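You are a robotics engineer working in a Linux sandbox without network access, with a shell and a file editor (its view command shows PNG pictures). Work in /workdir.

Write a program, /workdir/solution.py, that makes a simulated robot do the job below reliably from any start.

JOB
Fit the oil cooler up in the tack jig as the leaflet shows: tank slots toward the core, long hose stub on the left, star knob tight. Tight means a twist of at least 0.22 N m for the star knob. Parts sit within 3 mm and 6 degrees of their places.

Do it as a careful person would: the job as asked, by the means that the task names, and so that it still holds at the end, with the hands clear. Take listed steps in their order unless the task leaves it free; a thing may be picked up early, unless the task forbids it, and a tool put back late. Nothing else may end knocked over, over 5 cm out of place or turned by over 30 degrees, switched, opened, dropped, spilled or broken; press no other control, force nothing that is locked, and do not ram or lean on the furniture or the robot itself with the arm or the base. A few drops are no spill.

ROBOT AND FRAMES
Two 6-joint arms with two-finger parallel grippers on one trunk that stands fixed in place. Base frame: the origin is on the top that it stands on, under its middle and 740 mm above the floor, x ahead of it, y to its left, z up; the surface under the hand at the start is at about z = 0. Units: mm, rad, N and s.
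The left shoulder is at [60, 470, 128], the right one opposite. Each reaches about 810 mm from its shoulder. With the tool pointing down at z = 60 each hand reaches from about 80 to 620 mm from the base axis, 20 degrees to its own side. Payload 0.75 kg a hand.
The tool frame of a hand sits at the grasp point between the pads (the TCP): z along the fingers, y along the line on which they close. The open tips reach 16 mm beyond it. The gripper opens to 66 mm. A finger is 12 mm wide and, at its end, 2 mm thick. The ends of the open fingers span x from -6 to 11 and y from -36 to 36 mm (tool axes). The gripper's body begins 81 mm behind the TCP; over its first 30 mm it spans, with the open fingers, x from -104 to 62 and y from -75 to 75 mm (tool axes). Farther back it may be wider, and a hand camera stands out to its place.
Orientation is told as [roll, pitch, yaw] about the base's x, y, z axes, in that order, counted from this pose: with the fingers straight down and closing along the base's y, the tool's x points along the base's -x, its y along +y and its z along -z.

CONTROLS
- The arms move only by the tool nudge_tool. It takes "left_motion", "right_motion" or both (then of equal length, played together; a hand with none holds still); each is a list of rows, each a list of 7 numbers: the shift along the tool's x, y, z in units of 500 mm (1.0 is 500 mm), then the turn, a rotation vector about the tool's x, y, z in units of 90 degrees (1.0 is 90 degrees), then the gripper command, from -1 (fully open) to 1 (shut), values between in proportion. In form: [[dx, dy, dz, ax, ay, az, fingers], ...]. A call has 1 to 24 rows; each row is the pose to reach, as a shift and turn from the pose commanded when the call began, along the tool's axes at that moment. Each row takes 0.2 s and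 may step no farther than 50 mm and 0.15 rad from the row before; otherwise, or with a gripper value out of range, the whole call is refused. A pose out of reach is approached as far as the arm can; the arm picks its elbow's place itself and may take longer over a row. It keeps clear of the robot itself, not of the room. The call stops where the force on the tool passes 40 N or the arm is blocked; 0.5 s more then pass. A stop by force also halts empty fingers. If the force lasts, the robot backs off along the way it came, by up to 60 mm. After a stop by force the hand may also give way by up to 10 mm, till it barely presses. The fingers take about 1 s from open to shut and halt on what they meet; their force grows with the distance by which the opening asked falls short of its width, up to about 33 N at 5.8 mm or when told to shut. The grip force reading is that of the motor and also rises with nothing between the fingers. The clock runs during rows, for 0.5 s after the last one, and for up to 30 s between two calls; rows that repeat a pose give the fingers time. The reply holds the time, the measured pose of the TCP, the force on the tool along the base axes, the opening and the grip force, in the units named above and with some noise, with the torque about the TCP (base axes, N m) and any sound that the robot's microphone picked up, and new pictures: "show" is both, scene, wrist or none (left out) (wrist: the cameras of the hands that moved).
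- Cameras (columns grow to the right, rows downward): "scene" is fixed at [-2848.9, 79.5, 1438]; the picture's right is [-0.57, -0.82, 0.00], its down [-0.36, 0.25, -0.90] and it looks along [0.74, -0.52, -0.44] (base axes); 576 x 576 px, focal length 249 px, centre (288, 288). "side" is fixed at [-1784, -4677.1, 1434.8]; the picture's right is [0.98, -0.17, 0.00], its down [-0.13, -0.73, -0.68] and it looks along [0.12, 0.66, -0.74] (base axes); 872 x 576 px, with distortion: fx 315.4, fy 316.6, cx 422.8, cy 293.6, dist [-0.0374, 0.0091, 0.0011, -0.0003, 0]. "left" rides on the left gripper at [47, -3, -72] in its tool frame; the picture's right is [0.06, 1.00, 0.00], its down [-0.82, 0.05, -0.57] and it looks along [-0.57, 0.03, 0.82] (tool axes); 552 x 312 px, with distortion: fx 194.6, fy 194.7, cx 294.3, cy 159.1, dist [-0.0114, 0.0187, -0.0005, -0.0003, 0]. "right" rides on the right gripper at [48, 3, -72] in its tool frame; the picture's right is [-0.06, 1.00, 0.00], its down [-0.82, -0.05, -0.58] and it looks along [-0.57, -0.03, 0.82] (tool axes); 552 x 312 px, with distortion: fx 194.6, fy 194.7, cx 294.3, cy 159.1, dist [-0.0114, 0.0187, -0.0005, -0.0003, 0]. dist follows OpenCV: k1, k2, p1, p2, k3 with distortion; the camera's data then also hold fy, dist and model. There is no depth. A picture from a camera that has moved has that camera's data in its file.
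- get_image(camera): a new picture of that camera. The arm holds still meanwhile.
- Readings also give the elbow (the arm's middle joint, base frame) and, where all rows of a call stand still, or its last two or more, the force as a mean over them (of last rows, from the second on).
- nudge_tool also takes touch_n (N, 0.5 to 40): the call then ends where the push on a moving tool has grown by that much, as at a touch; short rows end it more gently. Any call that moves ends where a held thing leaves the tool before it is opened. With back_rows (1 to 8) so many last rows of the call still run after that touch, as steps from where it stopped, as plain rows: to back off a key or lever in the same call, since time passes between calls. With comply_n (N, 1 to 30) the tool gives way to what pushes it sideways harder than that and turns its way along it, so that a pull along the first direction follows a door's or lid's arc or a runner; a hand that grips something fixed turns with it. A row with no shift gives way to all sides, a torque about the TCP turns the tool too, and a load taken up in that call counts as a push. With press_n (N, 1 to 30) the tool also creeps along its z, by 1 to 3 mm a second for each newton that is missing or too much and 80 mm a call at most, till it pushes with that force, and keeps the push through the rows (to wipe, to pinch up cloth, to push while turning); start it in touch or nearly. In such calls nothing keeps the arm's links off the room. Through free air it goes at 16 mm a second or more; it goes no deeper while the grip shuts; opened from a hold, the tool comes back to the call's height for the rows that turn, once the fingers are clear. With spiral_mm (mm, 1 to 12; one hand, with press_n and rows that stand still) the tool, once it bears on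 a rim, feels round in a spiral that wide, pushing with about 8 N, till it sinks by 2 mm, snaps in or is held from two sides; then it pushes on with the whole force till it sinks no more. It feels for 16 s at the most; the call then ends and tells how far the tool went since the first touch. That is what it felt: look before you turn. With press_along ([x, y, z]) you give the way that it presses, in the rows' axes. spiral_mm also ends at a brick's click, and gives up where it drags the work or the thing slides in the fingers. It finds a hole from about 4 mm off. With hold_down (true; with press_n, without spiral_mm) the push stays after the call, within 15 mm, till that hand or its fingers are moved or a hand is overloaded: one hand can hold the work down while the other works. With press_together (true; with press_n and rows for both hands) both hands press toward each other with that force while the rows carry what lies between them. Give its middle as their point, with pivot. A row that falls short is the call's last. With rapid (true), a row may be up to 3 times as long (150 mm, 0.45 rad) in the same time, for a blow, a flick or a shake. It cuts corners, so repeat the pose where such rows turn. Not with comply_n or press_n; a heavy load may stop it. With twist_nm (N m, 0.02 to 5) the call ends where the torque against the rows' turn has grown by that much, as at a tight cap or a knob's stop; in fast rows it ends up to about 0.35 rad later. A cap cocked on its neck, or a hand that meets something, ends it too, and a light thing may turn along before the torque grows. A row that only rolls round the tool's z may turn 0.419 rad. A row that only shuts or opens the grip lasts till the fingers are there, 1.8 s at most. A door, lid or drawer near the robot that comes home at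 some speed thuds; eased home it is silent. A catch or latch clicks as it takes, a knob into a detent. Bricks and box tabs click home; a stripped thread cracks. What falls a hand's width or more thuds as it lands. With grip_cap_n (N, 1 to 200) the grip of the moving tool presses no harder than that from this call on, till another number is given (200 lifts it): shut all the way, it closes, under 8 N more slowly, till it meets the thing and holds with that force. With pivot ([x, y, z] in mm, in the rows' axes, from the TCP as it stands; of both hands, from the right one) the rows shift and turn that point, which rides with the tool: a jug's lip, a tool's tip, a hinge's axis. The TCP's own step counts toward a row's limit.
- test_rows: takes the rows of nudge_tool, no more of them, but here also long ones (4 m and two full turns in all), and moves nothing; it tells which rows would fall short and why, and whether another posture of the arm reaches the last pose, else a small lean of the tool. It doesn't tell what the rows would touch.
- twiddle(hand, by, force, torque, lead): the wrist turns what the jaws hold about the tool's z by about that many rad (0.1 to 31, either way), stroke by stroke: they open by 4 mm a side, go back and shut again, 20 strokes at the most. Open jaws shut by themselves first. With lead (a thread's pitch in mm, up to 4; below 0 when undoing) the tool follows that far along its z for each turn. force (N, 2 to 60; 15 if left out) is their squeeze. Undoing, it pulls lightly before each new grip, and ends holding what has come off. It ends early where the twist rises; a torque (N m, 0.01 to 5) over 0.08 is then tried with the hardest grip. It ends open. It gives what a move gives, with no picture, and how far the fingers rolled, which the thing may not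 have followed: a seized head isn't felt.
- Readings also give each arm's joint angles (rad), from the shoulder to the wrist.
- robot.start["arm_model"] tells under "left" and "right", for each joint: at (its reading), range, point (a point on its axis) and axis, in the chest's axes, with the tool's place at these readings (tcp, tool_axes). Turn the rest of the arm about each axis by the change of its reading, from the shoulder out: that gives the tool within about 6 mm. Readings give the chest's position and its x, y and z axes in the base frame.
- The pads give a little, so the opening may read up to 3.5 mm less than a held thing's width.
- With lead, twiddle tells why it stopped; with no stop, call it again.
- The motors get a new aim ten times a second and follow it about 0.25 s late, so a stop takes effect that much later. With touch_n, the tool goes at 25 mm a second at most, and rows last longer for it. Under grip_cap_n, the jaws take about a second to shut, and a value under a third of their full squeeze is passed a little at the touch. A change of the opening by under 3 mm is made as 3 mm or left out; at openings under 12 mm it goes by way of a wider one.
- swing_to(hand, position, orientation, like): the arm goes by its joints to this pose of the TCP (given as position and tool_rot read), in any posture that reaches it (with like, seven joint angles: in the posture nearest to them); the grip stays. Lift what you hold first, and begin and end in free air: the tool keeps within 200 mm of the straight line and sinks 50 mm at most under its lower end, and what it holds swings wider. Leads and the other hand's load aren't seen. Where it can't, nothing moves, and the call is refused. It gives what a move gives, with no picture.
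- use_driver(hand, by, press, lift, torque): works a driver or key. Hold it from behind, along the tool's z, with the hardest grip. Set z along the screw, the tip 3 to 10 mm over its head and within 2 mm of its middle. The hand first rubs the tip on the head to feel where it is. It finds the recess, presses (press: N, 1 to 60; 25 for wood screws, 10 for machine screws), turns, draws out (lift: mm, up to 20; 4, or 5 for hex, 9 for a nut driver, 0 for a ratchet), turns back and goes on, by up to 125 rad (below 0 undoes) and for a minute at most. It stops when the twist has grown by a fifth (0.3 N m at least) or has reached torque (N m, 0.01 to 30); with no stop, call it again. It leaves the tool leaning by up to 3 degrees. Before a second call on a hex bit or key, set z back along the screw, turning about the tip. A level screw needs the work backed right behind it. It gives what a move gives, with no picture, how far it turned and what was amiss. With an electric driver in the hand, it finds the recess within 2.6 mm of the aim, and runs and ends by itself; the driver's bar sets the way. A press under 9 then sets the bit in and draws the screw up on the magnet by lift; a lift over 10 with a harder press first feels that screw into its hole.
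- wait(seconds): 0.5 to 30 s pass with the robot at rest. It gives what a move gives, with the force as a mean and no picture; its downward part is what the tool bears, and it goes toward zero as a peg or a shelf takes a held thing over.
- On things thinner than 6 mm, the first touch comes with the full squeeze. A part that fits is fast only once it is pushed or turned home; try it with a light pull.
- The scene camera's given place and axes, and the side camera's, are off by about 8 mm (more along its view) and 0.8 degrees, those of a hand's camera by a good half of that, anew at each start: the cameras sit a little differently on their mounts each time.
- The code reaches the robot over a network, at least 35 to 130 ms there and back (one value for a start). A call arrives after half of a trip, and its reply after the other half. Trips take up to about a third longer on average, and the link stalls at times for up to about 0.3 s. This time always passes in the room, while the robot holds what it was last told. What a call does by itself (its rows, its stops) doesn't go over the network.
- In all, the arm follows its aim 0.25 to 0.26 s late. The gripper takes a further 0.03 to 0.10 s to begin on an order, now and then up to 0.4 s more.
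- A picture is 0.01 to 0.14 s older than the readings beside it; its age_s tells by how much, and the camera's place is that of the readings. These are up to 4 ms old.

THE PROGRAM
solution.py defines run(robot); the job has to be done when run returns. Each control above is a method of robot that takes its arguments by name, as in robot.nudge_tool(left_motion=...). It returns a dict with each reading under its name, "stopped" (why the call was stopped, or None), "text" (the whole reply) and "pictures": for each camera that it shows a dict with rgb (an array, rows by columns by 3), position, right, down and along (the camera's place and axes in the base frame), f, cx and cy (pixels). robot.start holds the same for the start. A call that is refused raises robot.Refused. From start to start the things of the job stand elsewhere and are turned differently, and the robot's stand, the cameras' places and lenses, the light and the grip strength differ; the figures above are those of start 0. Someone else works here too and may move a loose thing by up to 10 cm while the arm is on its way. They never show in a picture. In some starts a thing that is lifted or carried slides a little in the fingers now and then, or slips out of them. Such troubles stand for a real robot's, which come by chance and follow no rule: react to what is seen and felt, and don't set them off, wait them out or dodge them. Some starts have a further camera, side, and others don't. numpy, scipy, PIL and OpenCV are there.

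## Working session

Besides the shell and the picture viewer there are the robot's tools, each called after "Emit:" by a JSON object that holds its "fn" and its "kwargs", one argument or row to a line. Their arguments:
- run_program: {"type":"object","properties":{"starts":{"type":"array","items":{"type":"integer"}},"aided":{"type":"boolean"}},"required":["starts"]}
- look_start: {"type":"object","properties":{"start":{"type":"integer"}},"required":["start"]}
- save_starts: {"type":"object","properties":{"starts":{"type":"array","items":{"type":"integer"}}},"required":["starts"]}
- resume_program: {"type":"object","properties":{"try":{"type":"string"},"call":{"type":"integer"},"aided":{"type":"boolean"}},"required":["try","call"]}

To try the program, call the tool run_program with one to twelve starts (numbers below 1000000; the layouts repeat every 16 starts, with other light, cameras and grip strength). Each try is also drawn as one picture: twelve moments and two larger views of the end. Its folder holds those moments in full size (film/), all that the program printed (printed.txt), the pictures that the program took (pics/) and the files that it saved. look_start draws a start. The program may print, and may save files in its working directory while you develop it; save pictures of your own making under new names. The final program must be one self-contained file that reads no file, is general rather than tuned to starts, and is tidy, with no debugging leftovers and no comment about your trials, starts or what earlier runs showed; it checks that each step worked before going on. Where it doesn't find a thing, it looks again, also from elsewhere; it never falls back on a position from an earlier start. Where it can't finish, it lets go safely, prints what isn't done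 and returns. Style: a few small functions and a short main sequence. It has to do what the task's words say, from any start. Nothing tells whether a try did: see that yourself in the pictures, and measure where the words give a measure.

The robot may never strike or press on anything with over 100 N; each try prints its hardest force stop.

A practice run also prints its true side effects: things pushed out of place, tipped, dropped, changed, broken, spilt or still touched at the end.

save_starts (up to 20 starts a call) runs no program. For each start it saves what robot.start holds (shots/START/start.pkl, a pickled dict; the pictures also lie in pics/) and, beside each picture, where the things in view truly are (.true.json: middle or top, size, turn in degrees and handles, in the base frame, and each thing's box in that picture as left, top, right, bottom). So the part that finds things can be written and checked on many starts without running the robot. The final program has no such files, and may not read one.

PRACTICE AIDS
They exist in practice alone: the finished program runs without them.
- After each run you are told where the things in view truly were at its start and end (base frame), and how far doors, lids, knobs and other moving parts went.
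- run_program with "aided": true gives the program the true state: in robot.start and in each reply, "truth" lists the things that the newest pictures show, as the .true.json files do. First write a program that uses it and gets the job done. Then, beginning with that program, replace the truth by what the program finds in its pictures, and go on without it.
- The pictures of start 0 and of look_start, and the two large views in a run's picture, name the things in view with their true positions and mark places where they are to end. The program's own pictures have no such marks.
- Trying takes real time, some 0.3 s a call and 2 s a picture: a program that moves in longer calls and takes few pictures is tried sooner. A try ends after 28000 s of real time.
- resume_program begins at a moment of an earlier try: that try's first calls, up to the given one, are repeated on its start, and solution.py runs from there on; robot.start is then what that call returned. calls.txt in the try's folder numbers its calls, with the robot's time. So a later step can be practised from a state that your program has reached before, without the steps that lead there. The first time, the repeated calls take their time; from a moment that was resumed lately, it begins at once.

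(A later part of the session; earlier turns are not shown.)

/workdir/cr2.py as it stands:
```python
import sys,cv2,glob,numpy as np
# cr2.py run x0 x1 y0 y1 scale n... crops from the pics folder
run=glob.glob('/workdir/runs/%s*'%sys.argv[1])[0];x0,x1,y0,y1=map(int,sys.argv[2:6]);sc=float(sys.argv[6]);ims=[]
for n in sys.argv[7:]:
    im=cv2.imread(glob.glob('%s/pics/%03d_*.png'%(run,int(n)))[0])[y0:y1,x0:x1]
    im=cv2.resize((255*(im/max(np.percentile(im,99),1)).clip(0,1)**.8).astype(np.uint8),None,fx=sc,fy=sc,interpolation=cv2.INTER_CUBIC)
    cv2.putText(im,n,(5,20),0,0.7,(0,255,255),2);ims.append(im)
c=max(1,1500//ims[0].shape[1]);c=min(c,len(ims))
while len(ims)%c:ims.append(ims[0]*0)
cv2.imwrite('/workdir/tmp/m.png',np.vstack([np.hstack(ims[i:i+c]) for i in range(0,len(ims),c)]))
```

View /workdir/tmp/m.png

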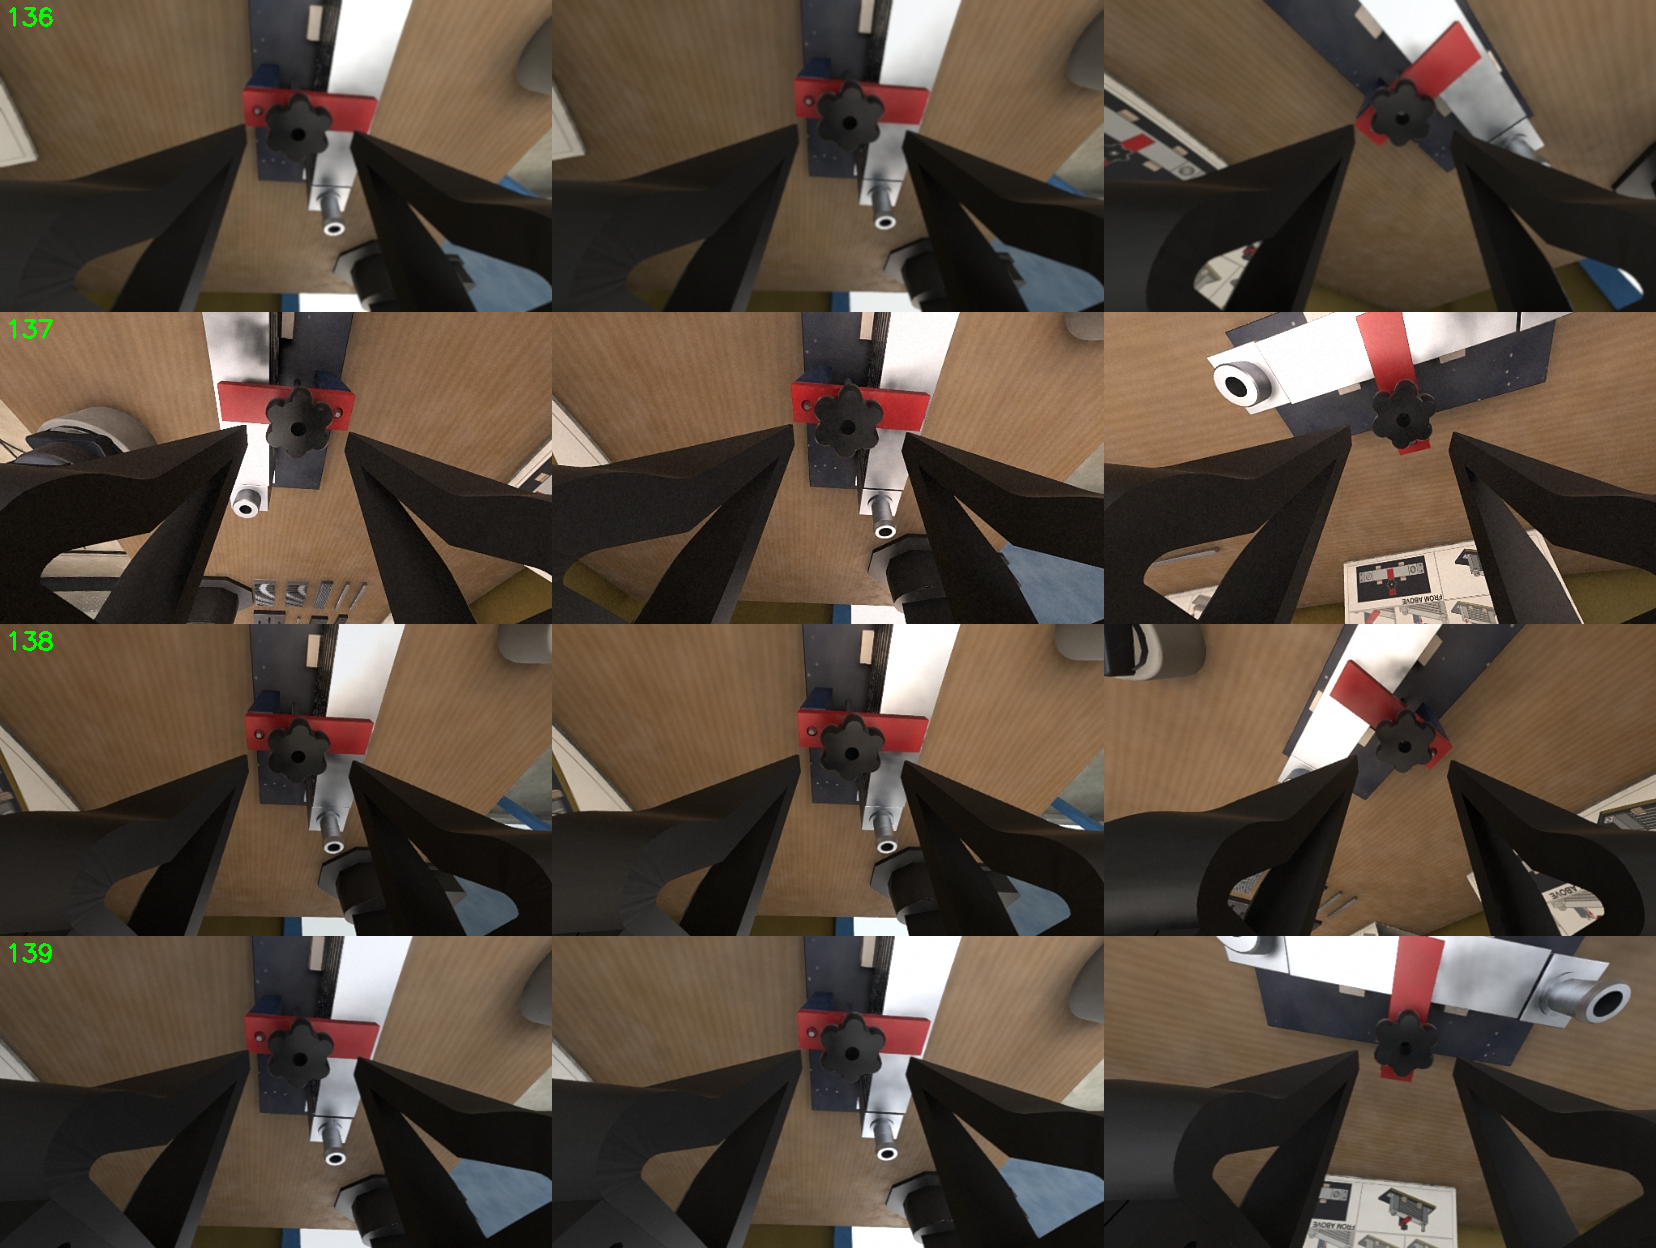

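View /workdir/runs/054_start137/film.png

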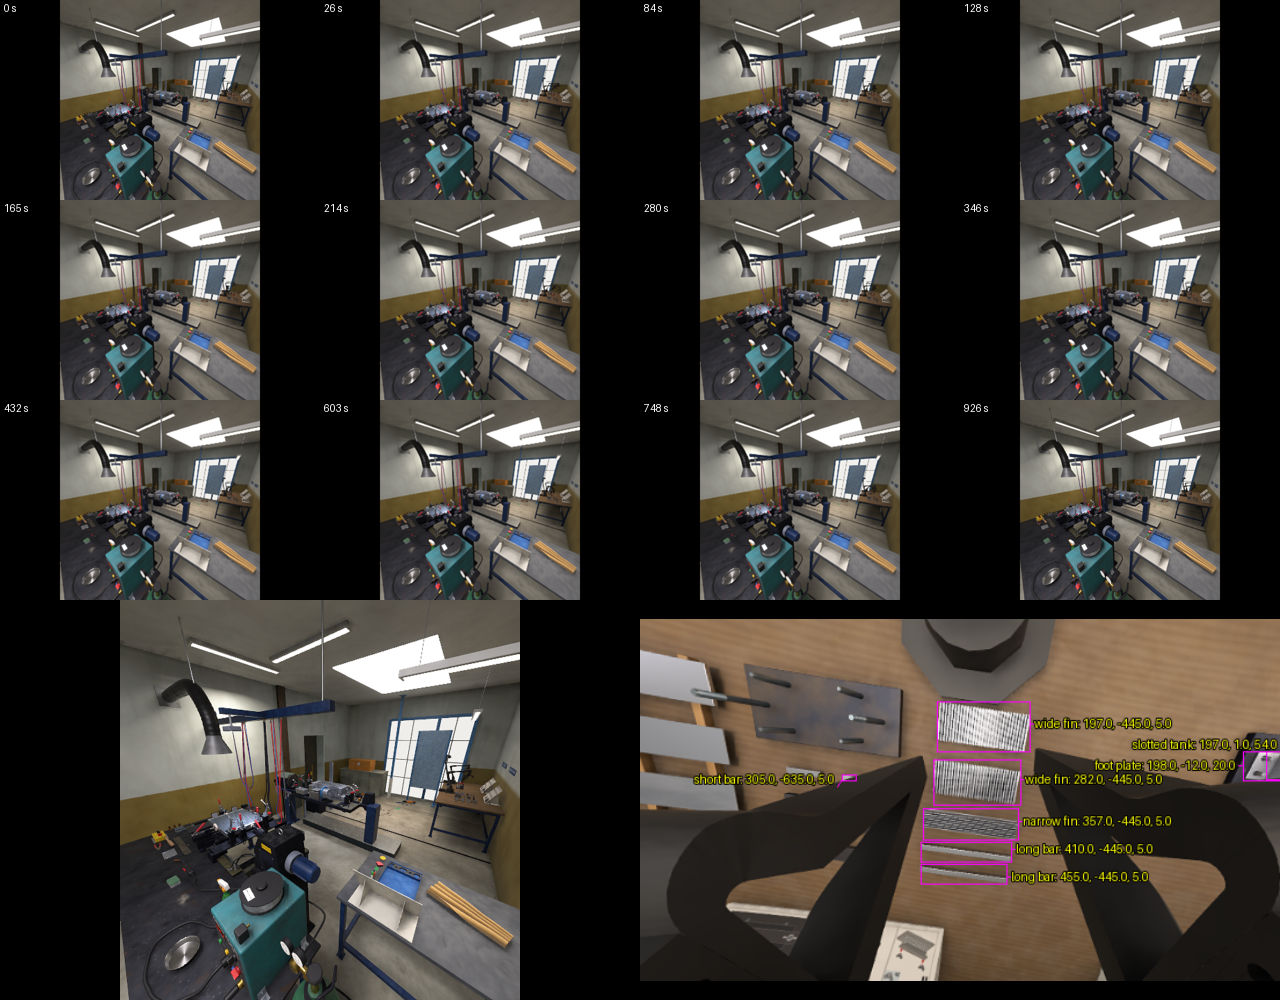

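```bash
cd /workdir && ls runs/054_start137/pics/*.png | awk -F/ '{print $NF}' | tr '\n' ' ' | sed 's/.png//g' | cut -c900-; echo; grep -nE "left the|has left|thud|sound" runs/054_start137/calls.txt | cut -c1-300 | head; sed -n 300,312p runs/054_start137/calls.txt | cut -c1-200
```

```text
_left 327_left 329_left 331_left 333_right 335_right 337_right 340_right 342_right 344_right 346_right 348_right 350_right 352_right 356_right 359_right 362_right 370_right 379_left 388_left 390_left 392_left 396_left 400_left 405_right 407_right 414_right 424_left 431_left 433_left 435_left 438_left 442_left 446_left 505_left 

300 568.9 s nudge_tool
301 569.0 s get_image
302 570.5 s nudge_tool
303 570.6 s get_image
304 573.0 s nudge_tool
305 573.2 s get_image
306 575.2 s nudge_tool
307 575.3 s get_image
308 577.8 s nudge_tool
309 577.9 s get_image
310 579.5 s nudge_tool
311 579.7 s get_image
312 597.3 s nudge_tool
```

```bash
cd /workdir && ls runs/054_start137/pics/*.png | awk -F/ '{print $NF}' | tr '\n' ' ' | sed 's/.png//g' | cut -c600-900; echo; python3 cr2.py 054_start137 100 480 0 250 1.25 $(ls runs/054_start137/pics/*.png | awk -F/ '{print $NF}' | cut -d_ -f1 | awk '$1>=295 && $1<=316' | tr '\n' ' ') 356 359 362 370 379 388 390 392
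```

```text
ft 220_left 223_left 225_left 228_left 232_left 236_right 243_right 244_right 246_right 250_right 254_right 257_left 265_left 266_left 268_left 271_left 275_left 279_right 285_right 286_right 288_right 290_right 293_right 298_right 300_right 302_right 315_left 317_left 319_left 321_left 323_left 325_
```

View /workdir/tmp/m.png

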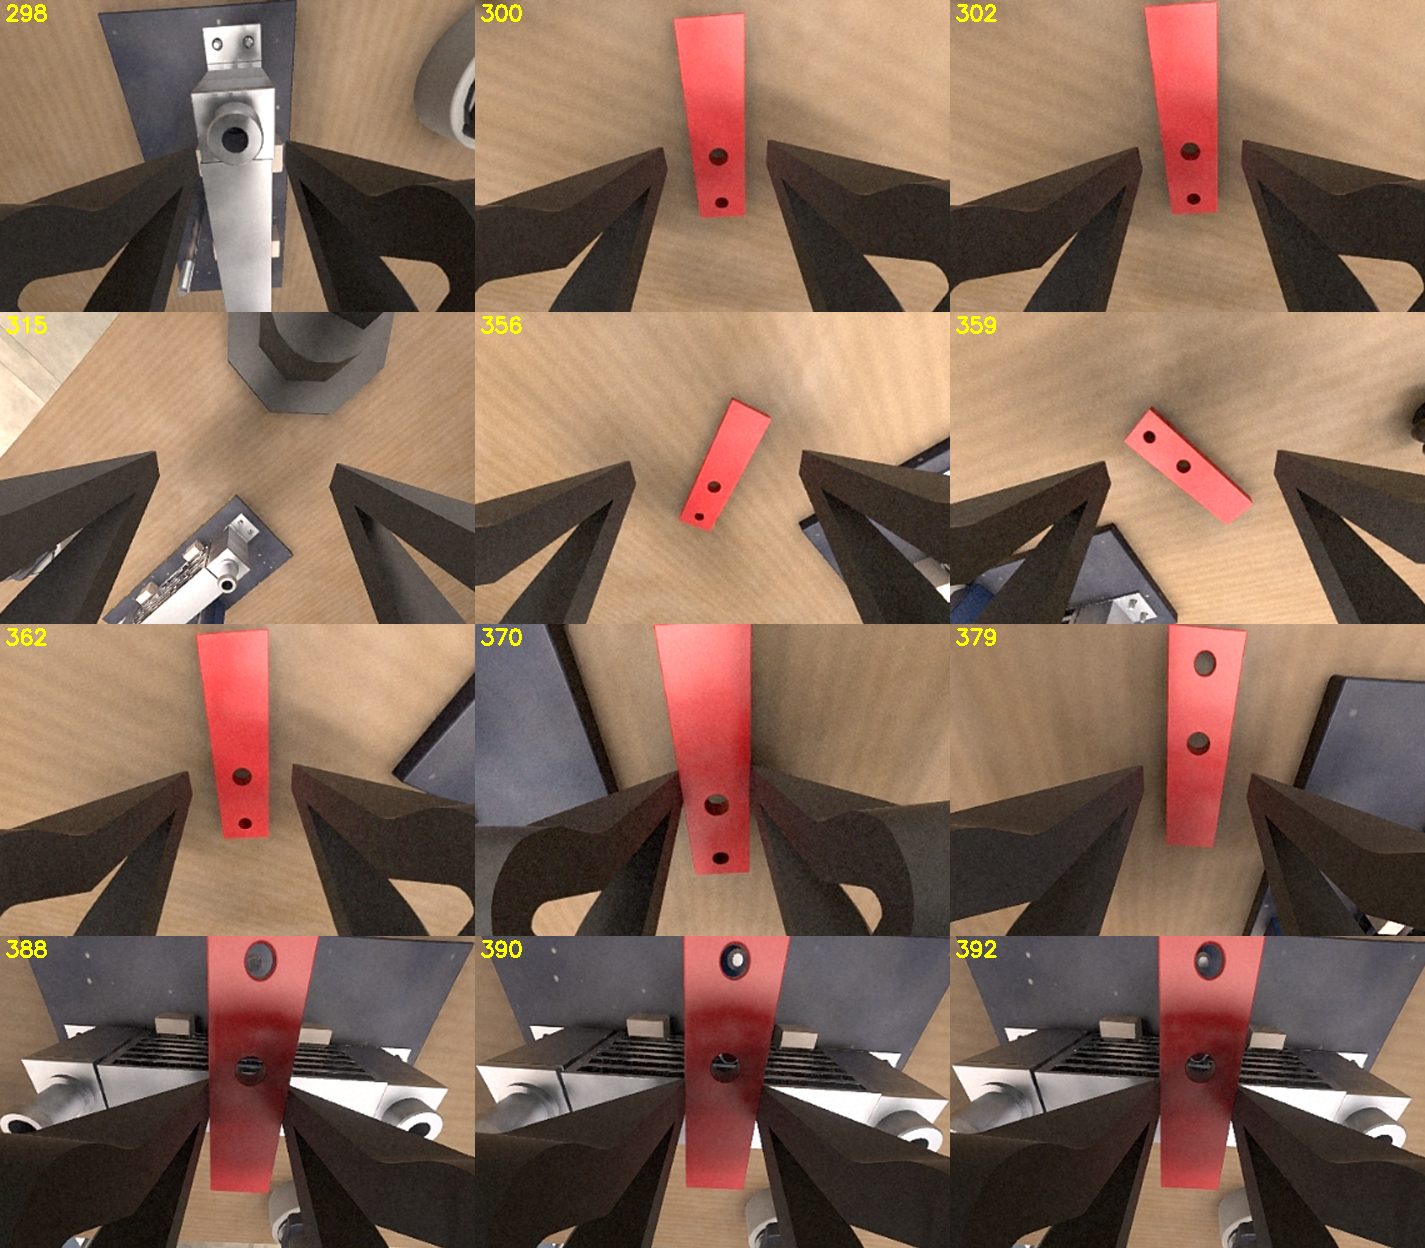

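Emit:
{"fn": "run_program", "kwargs": {
  "starts": [140,141,142,143,144,145]
}}

```text
start 140: the program ran to its end; ended at 731 s after 392 calls; force stops 0; side effects: none; picture: runs/055_start140/film.png
truly, at the start (base frame, mm): small core middle [557.0, 333.0, 43.0], turned -3.0 degrees; hold-down strap middle [323.0, -206.0, 5.0], turned 65.0 degrees; foot plate middle [515.0, 137.0, 8.0], turned 114.0 degrees; slotted tank middle [404.0, 401.0, 38.0], turned 134.0 degrees; tank lid middle [347.0, 262.0, 6.0], turned -87.0 degrees; foot plate middle [306.0, -356.0, 8.0], turned 3.0 degrees; slotted tank middle [450.0, -290.0, 38.0], turned -35.0 degrees; tank lid middle [382.0, -126.0, 6.0], turned 28.0 degrees; long hose stub middle [175.0, 392.0, 22.0], turned -84.0 degrees; star knob middle [417.0, -200.0, 14.0], turned 59.0 degrees; tack jig middle [271.0, 50.0, 61.0], turned -90.0 degrees
truly, at the end (base frame, mm): small core middle [248.0, 50.0, 55.0], turned 90.0 degrees; hold-down strap middle [281.0, 51.0, 103.0], turned -91.0 degrees; foot plate middle [248.0, 162.0, 20.0], turned 90.0 degrees; slotted tank middle [248.0, 149.0, 54.0], turned 90.0 degrees; tank lid middle [249.0, 150.0, 92.0], turned -90.0 degrees; foot plate middle [247.0, -61.0, 20.0], turned -90.0 degrees; slotted tank middle [247.0, -48.0, 54.0], turned -90.0 degrees; tank lid middle [247.0, -48.0, 92.0], turned 90.0 degrees; long hose stub middle [249.0, 150.0, 112.0], turned -144.0 degrees; short threaded boss middle [247.0, -48.0, 102.0], turned 98.0 degrees; star knob middle [290.0, 50.0, 122.0], turned 158.0 degrees; wide fin middle [247.0, -495.0, 5.0], turned -90.0 degrees; wide fin middle [332.0, -495.0, 5.0], turned -90.0 degrees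; narrow fin middle [407.0, -495.0, 5.0], turned -90.0 degrees; long bar middle [460.0, -495.0, 5.0], turned -90.0 degrees; short bar middle [355.0, -685.0, 5.0], turned 0.0 degrees
The oil cooler is fitted up and the star knob is tight.

start 141: the program ran to its end; ended at 909 s after 461 calls; force stops 0; side effects: none; picture: runs/055_start141/film.png
truly, at the start (base frame, mm): small core middle [383.0, 350.0, 43.0], turned 177.0 degrees; hold-down strap middle [429.0, -98.0, 5.0], turned -164.0 degrees; foot plate middle [220.0, 411.0, 8.0], turned -177.0 degrees; slotted tank middle [282.0, 261.0, 38.0], turned -51.0 degrees; tank lid middle [486.0, 189.0, 6.0], turned 128.0 degrees; foot plate middle [339.0, -257.0, 8.0], turned 2.0 degrees; slotted tank middle [456.0, -312.0, 38.0], turned -79.0 degrees; tank lid middle [390.0, 52.0, 6.0], turned -84.0 degrees; short threaded boss middle [310.0, -186.0, 12.0], turned 22.0 degrees; star knob middle [378.0, -354.0, 14.0], turned -76.0 degrees; tack jig middle [271.0, 50.0, 61.0], turned -90.0 degrees; leaflet middle [688.0, 94.0, 133.0], turned -79.0 degrees
truly, at the end (base frame, mm): small core middle [248.0, 50.0, 55.0], turned 90.0 degrees; hold-down strap middle [281.0, 50.0, 103.0], turned -90.0 degrees; foot plate middle [248.0, 162.0, 20.0], turned 90.0 degrees; slotted tank middle [249.0, 149.0, 54.0], turned 90.0 degrees; tank lid middle [249.0, 150.0, 92.0], turned 90.0 degrees; foot plate middle [248.0, -61.0, 20.0], turned -90.0 degrees; slotted tank middle [248.0, -48.0, 54.0], turned -90.0 degrees; tank lid middle [248.0, -48.0, 92.0], turned 90.0 degrees; long hose stub middle [250.0, 150.0, 112.0], turned -133.0 degrees; short threaded boss middle [248.0, -49.0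, 102.0], turned 52.0 degrees; star knob middle [290.0, 50.0, 122.0], turned -76.0 degrees; wide fin middle [247.0, -495.0, 5.0], turned -90.0 degrees; wide fin middle [332.0, -495.0, 5.0], turned -90.0 degrees; narrow fin middle [407.0, -495.0, 5.0], turned -90.0 degrees; long bar middle [460.0, -495.0, 5.0], turned -90.0 degrees; long bar middle [505.0, -495.0, 5.0], turned -90.0 degrees
Trouble: the lid is not where it was seen.
The oil cooler is fitted up and the star knob is tight.

start 142: the program ran to its end; ended at 1892 s after 975 calls; force stops 0; side effects: none; picture: runs/055_start142/film.png
truly, at the start (base frame, mm): small core middle [527.0, 447.0, 43.0], turned 136.0 degrees; hold-down strap middle [385.0, -4.0, 5.0], turned 160.0 degrees; slotted tank middle [292.0, 249.0, 38.0], turned 4.0 degrees; tank lid middle [446.0, 140.0, 6.0], turned -159.0 degrees; foot plate middle [488.0, -72.0, 8.0], turned 47.0 degrees; slotted tank middle [336.0, -215.0, 38.0], turned 39.0 degrees; tank lid middle [422.0, -195.0, 6.0], turned 62.0 degrees; star knob middle [306.0, -292.0, 14.0], turned -173.0 degrees; tack jig middle [271.0, 50.0, 61.0], turned -90.0 degrees; leaflet middle [690.0, 24.0, 133.0], turned -91.0 degrees
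truly, at the end (base frame, mm): small core middle [482.0, 103.0, 28.0], turned 177.0 degrees; hold-down strap middle [385.0, -4.0, 5.0], turned 160.0 degrees; foot plate middle [248.0, 162.0, 20.0], turned 90.0 degrees; slotted tank middle [292.0, 249.0, 38.0], turned 4.0 degrees; tank lid middle [433.0, 145.0, 7.0], turned -141.0 degrees; foot plate middle [248.0, -62.0, 20.0], turned -90.0 degrees; slotted tank middle [336.0, -215.0, 38.0], turned 39.0 degrees; tank lid middle [422.0, -195.0, 6.0], turned 62.0 degrees; long hose stub middle [150.0, 184.0, 22.0], turned 173.0 degrees; star knob middle [306.0, -292.0, 14.0], turned -173.0 degrees; wide fin middle [247.0, -495.0, 5.0], turned -90.0 degrees; wide fin middle [332.0, -495.0, 5.0], turned -90.0 degrees; narrow fin middle [407.0, -495.0, 5.0], turned -90.0 degrees; long bar middle [460.0, -495.0, 5.0], turned -90.0 degrees; long bar middle [505.0, -495.0, 5.0], turned -90.0 degrees; brazing fixture middle [260.0, -730.0, 47.0], turned -90.0 degrees
Trouble: the core has left the hand.
Trouble: the core is not where it was seen.
Trouble: the fingers did not close round the core.
Trouble: the fingers did not close round the core.
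Trouble: the core is not where it was seen.
Trouble: the core could not be taken where it lay.
Trouble: the fingers did not close round the core.
Trouble: the fingers did not close round the core.
Trouble: the fingers did not close round the core.
Trouble: the core is not where it was seen.
Trouble: the core is not where it was seen.
Trouble: the core could not be taken where it lay.
Trouble: the core is not where it was seen.
Trouble: the core is not where it was seen.
Trouble: there was no room to take the core.
Trouble: the fingers did not close round the core.
Not done: fitting a core, fitting a tank, fitting a tank, fitting a lid, fitting a lid, fitting a long hose stub, fitting a short boss, fitting a strap, fitting a star knob, tightening the star knob.

start 143: the program ran to its end; ended at 857 s after 440 calls; force stops 0; side effects: none; picture: runs/055_start143/film.png
truly, at the start (base frame, mm): small core middle [494.0, 379.0, 43.0], turned 122.0 degrees; hold-down strap middle [78.0, -246.0, 5.0], turned 110.0 degrees; foot plate middle [480.0, 104.0, 8.0], turned 179.0 degrees; slotted tank middle [274.0, 467.0, 38.0], turned -23.0 degrees; tank lid middle [469.0, -15.0, 6.0], turned -99.0 degrees; foot plate middle [105.0, -113.0, 8.0], turned -125.0 degrees; slotted tank middle [424.0, -239.0, 38.0], turned -177.0 degrees; tank lid middle [469.0, -79.0, 6.0], turned -149.0 degrees; long hose stub middle [319.0, 358.0, 22.0], turned -126.0 degrees; short threaded boss middle [363.0, -260.0, 12.0], turned 128.0 degrees; star knob middle [265.0, -156.0, 14.0], turned -143.0 degrees; tack jig middle [271.0, 50.0, 61.0], turned -90.0 degrees; leaflet middle [688.0, -67.0, 133.0], turned -105.0 degrees
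truly, at the end (base frame, mm): small core middle [249.0, 51.0, 55.0], turned 90.0 degrees; hold-down strap middle [281.0, 51.0, 103.0], turned -90.0 degrees; foot plate middle [249.0, 162.0, 20.0], turned 90.0 degrees; slotted tank middle [249.0, 149.0, 54.0], turned 90.0 degrees; tank lid middle [247.0, -49.0, 92.0], turned 90.0 degrees; foot plate middle [248.0, -61.0, 20.0], turned -90.0 degrees; slotted tank middle [247.0, -48.0, 54.0], turned -90.0 degrees; tank lid middle [250.0, 149.0, 92.0], turned -90.0 degrees; long hose stub middle [249.0, 149.0, 112.0], turned 173.0 degrees; short threaded boss middle [247.0, -49.0, 102.0], turned -163.0 degrees; star knob middle [290.0, 50.0, 122.0], turned -83.0 degrees; wide fin middle [247.0, -495.0, 5.0], turned -90.0 degrees; wide fin middle [332.0, -495.0, 5.0], turned -90.0 degrees; narrow fin middle [407.0, -495.0, 5.0], turned -90.0 degrees; long bar middle [460.0, -495.0, 5.0], turned -90.0 degrees; long bar middle [505.0, -495.0, 5.0], turned -90.0 degrees
Trouble: the star knob is not where it was seen.
The oil cooler is fitted up and the star knob is tight.

start 144: the program ran to its end; ended at 789 s after 405 calls; force stops 0; side effects: none; picture: runs/055_start144/film.png
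truly, at the start (base frame, mm): small core middle [516.0, 384.0, 43.0], turned 76.0 degrees; hold-down strap middle [471.0, -207.0, 5.0], turned -119.0 degrees; foot plate middle [246.0, 264.0, 8.0], turned 83.0 degrees; slotted tank middle [428.0, 387.0, 38.0], turned -21.0 degrees; tank lid middle [481.0, 98.0, 6.0], turned 107.0 degrees; slotted tank middle [342.0, -149.0, 38.0], turned 43.0 degrees; tank lid middle [413.0, -71.0, 6.0], turned -164.0 degrees; long hose stub middle [261.0, 409.0, 22.0], turned 125.0 degrees; short threaded boss middle [483.0, -329.0, 12.0], turned -110.0 degrees; star knob middle [261.0, -250.0, 14.0], turned -150.0 degrees; tack jig middle [271.0, 50.0, 61.0], turned -90.0 degrees
truly, at the end (base frame, mm): small core middle [247.0, 51.0, 55.0], turned -90.0 degrees; hold-down strap middle [280.0, 51.0, 103.0], turned -90.0 degrees; tank lid middle [249.0, 149.0, 92.0], turned 90.0 degrees; foot plate middle [247.0, -61.0, 20.0], turned -89.0 degrees; slotted tank middle [247.0, -47.0, 54.0], turned -90.0 degrees; tank lid middle [247.0, -47.0, 92.0], turned -90.0 degrees; long hose stub middle [249.0, 149.0, 112.0], turned 64.0 degrees; star knob middle [290.0, 51.0, 122.0], turned 43.0 degrees; wide fin middle [247.0, -495.0, 5.0], turned -90.0 degrees; wide fin middle [332.0, -495.0, 5.0], turned -90.0 degrees; narrow fin middle [407.0, -495.0, 5.0], turned -90.0 degrees; long bar middle [460.0, -495.0, 5.0], turned -90.0 degrees; long bar middle [505.0, -495.0, 5.0], turned -90.0 degrees; short bar middle [355.0, -685.0, 5.0], turned 0.0 degrees; brazing fixture middle [260.0, -730.0, 47.0], turned -90.0 degrees
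The oil cooler is fitted up and the star knob is tight.

start 145: the program ran to its end; ended at 743 s after 388 calls; force stops 0; side effects: none; picture: runs/055_start145/film.png
truly, at the start (base frame, mm): small core middle [475.0, 343.0, 43.0], turned -154.0 degrees; hold-down strap middle [397.0, -81.0, 5.0], turned -172.0 degrees; foot plate middle [148.0, 229.0, 8.0], turned -147.0 degrees; slotted tank middle [359.0, 449.0, 38.0], turned -149.0 degrees; tank lid middle [340.0, 292.0, 6.0], turned 108.0 degrees; foot plate middle [470.0, -144.0, 8.0], turned 105.0 degrees; slotted tank middle [349.0, -204.0, 38.0], turned -29.0 degrees; tank lid middle [389.0, 97.0, 6.0], turned 36.0 degrees; long hose stub middle [243.0, 299.0, 22.0], turned 146.0 degrees; short threaded boss middle [482.0, -246.0, 12.0], turned -165.0 degrees; star knob middle [317.0, -288.0, 14.0], turned -134.0 degrees; tack jig middle [271.0, 50.0, 61.0], turned -90.0 degrees; leaflet middle [700.0, 76.0, 133.0], turned -99.0 degrees
truly, at the end (base frame, mm): small core middle [247.0, 51.0, 55.0], turned 90.0 degrees; hold-down strap middle [281.0, 51.0, 103.0], turned -90.0 degrees; foot plate middle [248.0, 163.0, 20.0], turned 91.0 degrees; slotted tank middle [248.0, 150.0, 54.0], turned 90.0 degrees; tank lid middle [249.0, 150.0, 92.0], turned 90.0 degrees; foot plate middle [248.0, -61.0, 20.0], turned -90.0 degrees; slotted tank middle [248.0, -48.0, 54.0], turned -90.0 degrees; tank lid middle [248.0, -47.0, 92.0], turned 90.0 degrees; long hose stub middle [249.0, 150.0, 112.0], turned 90.0 degrees; short threaded boss middle [248.0, -47.0, 102.0], turned -104.0 degrees; star knob middle [289.0, 51.0, 122.0], turned -133.0 degrees; wide fin middle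 [247.0, -495.0, 5.0], turned -90.0 degrees; wide fin middle [332.0, -495.0, 5.0], turned -90.0 degrees; narrow fin middle [407.0, -495.0, 5.0], turned -90.0 degrees; long bar middle [460.0, -495.0, 5.0], turned -90.0 degrees; long bar middle [505.0, -495.0, 5.0], turned -90.0 degrees
The oil cooler is fitted up and the star knob is tight.
```

```bash
cd /workdir && ls runs/055_start142/pics/*.png | awk -F/ '{print $NF}' | sed 's/.png//' | sort -n | sed -n 20,75p | tr '\n' ' '; python3 - <<'E'
import cv2,glob,numpy as np
def files(r): return sorted(glob.glob(f'runs/{r}/pics/*_[lr]*.png'),key=lambda f:int(f.split('/')[-1].split('_')[0]))
def lab(f,t):
    im=cv2.imread(f);cv2.putText(im,t,(5,25),0,.7,(0,255,0),2);return im
rows=[]
for s in (140,141,143,144,145):
    fs=files(f'055_start{s}')
    rows.append(np.hstack([lab(f,str(s)) for f in (fs[-8],fs[-4],fs[-1])]))
cv2.imwrite('tmp/ends.png',np.vstack(rows))
fs=files('055_start142')
sel=fs[32:62:2]
ims=[lab(f,f.split('/')[-1][:-4]) for f in sel]
cv2.imwrite('tmp/m.png',np.vstack([np.hstack(ims[i:i+3]) for i in range(0,15,3)]))
E
```

```text
042_right 045_right 047_right 051_left 053_left 062_left 065_left 068_left 073_left 077_right 085_right 095_right 103_right 105_right 108_right 111_right 116_right 119_left 133_left 136_left 138_left 140_left 142_left 144_left 146_left 149_left 151_left 153_right 155_right 157_right 159_right 161_right 164_right 166_right 168_right 170_right 174_left 177_left 180_left 184_left 186_left 193_left 195_left 197_left 199_left 201_left 203_left 205_left 207_left 210_left 212_right 214_right 216_right 218_right 220_right 222_right 
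```

View /workdir/tmp/m.png

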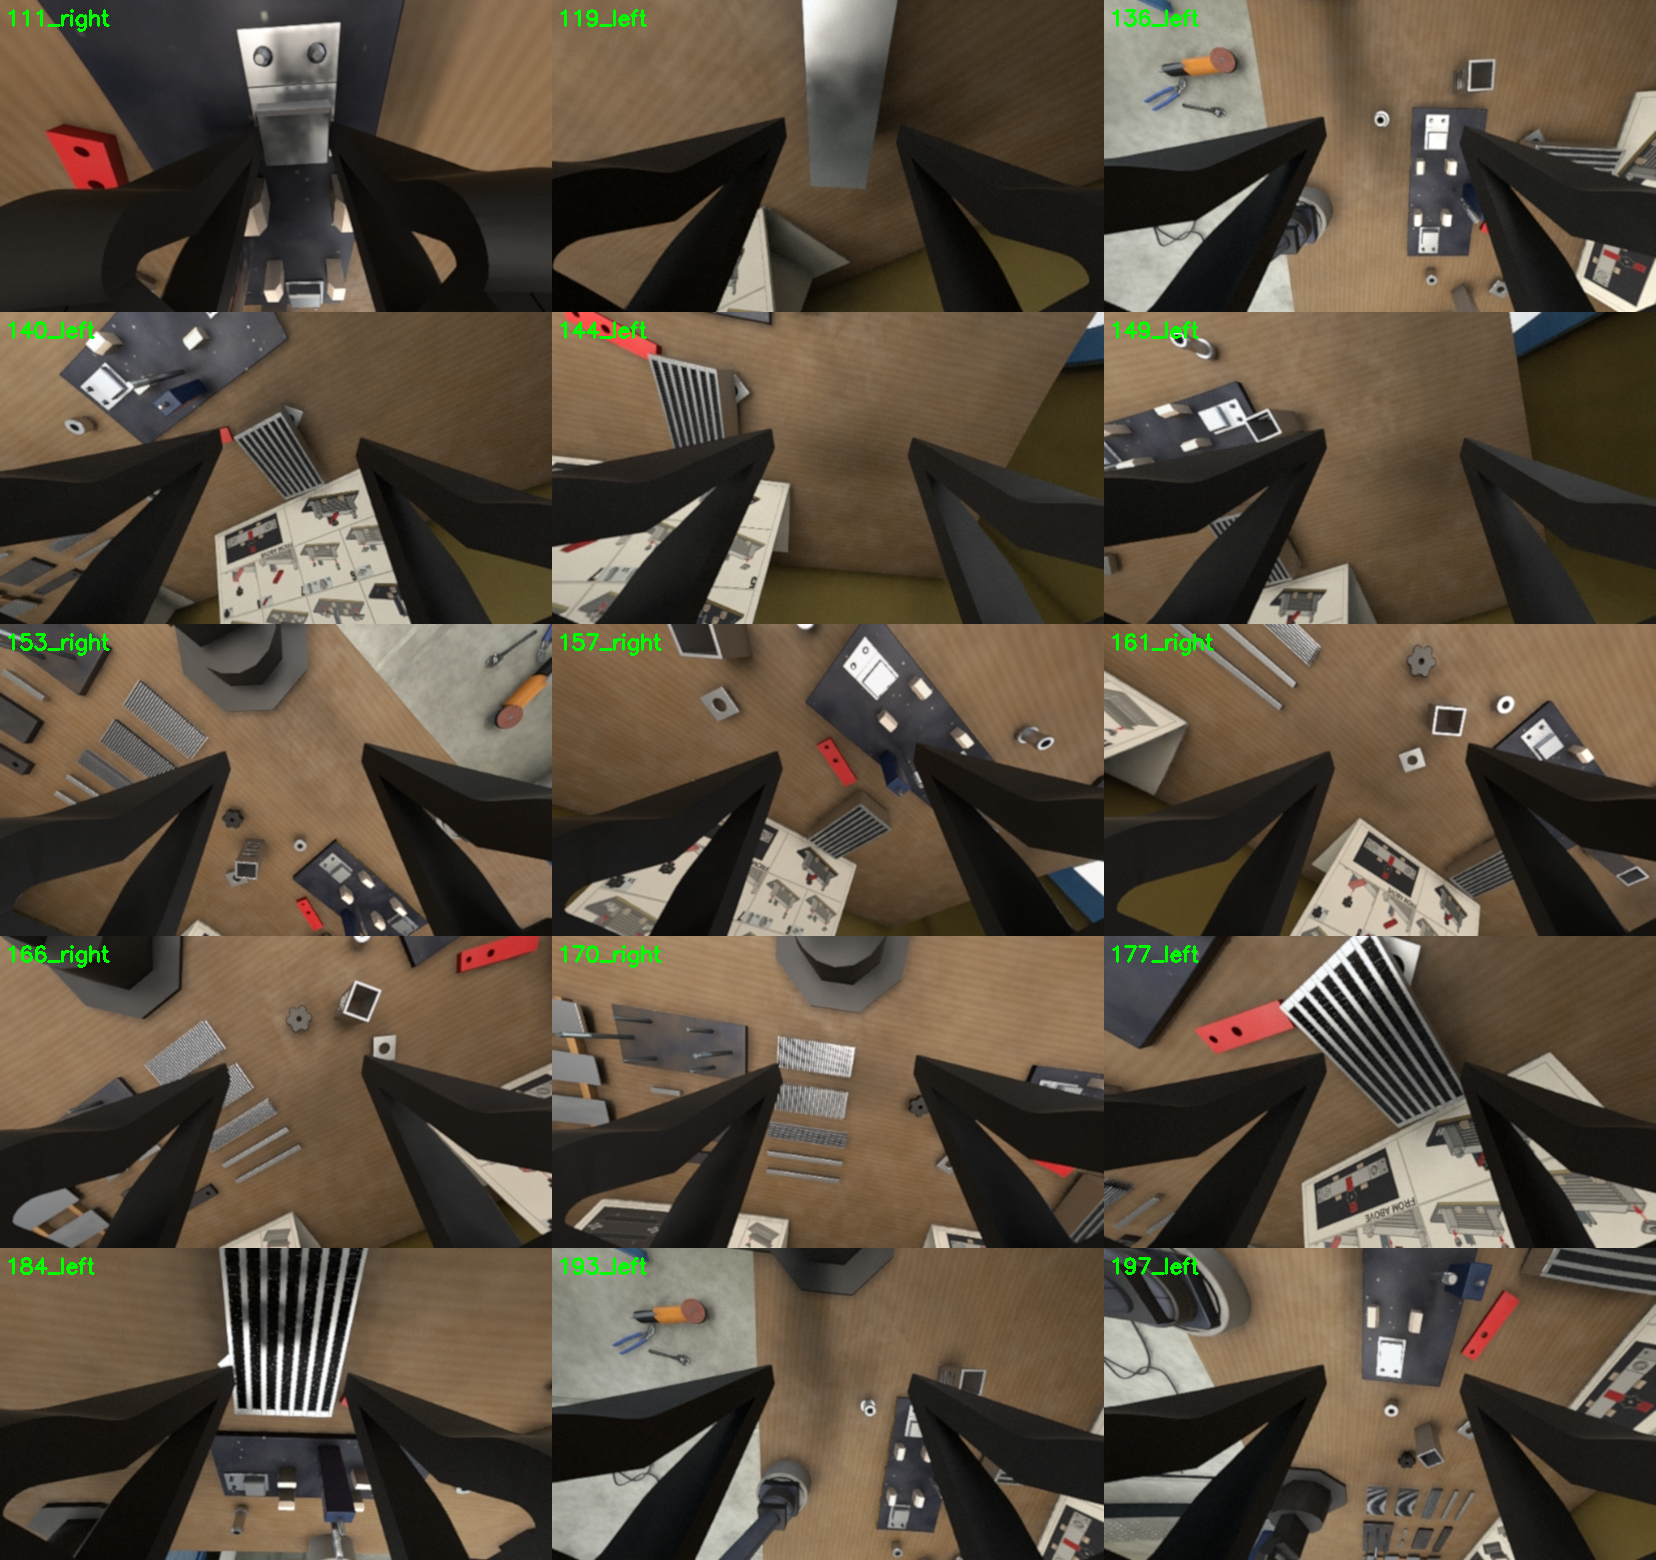

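View /workdir/tmp/ends.png

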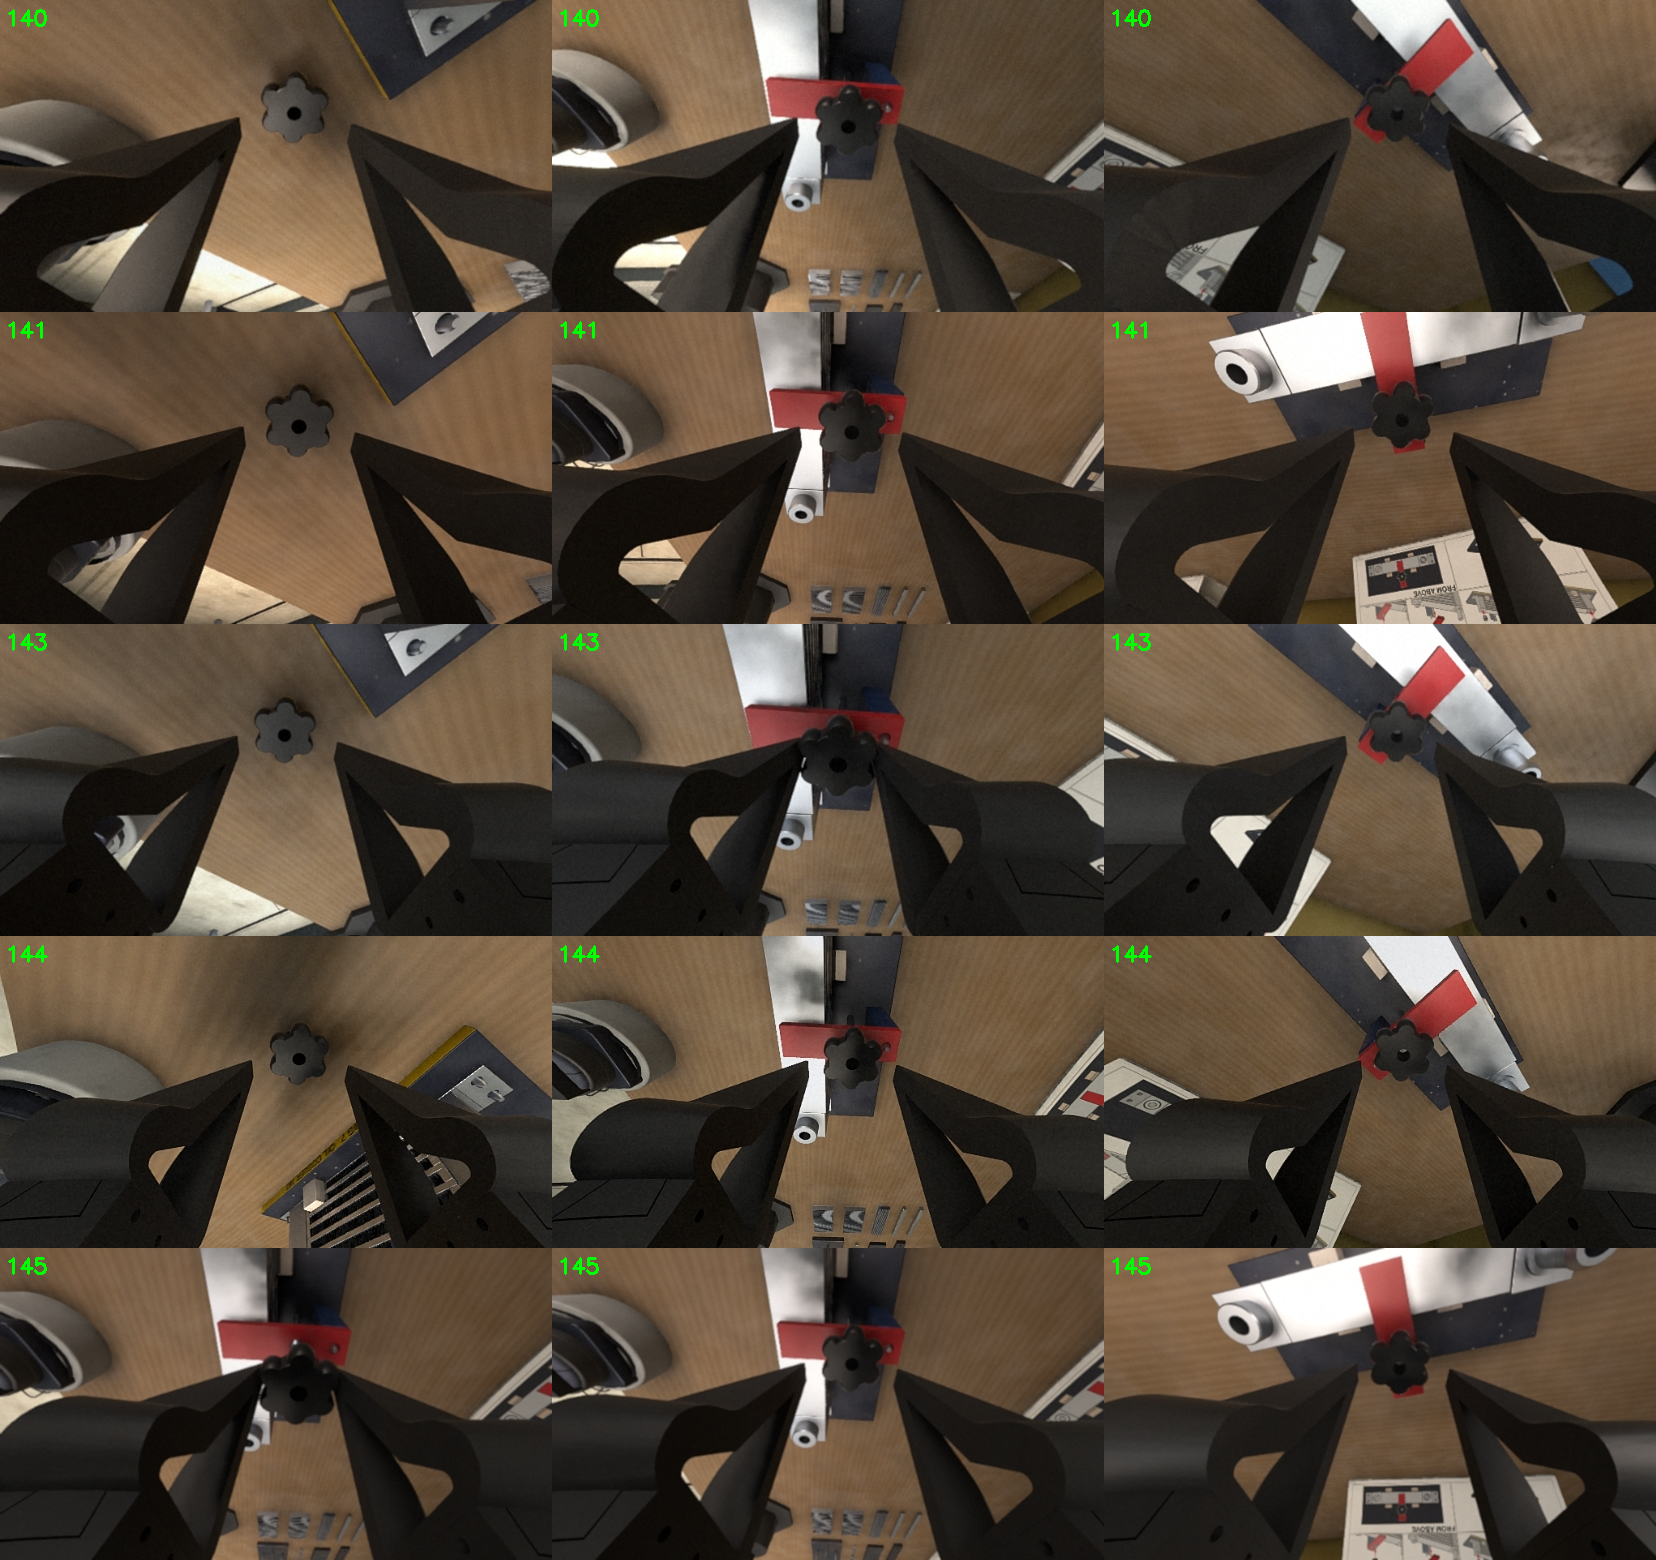

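```bash
cd /workdir && md5sum solution.py old/final_054.py runs/054_start136/solution.py runs/055_start145/solution.py; awk 'length>120' solution.py | wc -l; grep -nE 'print\(' solution.py; grep -niE '\b(trial|debug|todo|practice|truth|earlier run)' solution.py
```

```text
c0b0c202165ec65d05b9803302cec229  solution.py
c0b0c202165ec65d05b9803302cec229  old/final_054.py
c0b0c202165ec65d05b9803302cec229  runs/054_start136/solution.py
c0b0c202165ec65d05b9803302cec229  runs/055_start145/solution.py
0
1466:            print("Trouble: %s." % trouble)
1469:    print("The oil cooler is fitted up and the star knob is tight." if tight else "Not done: %s." % ", ".join(undone))
```

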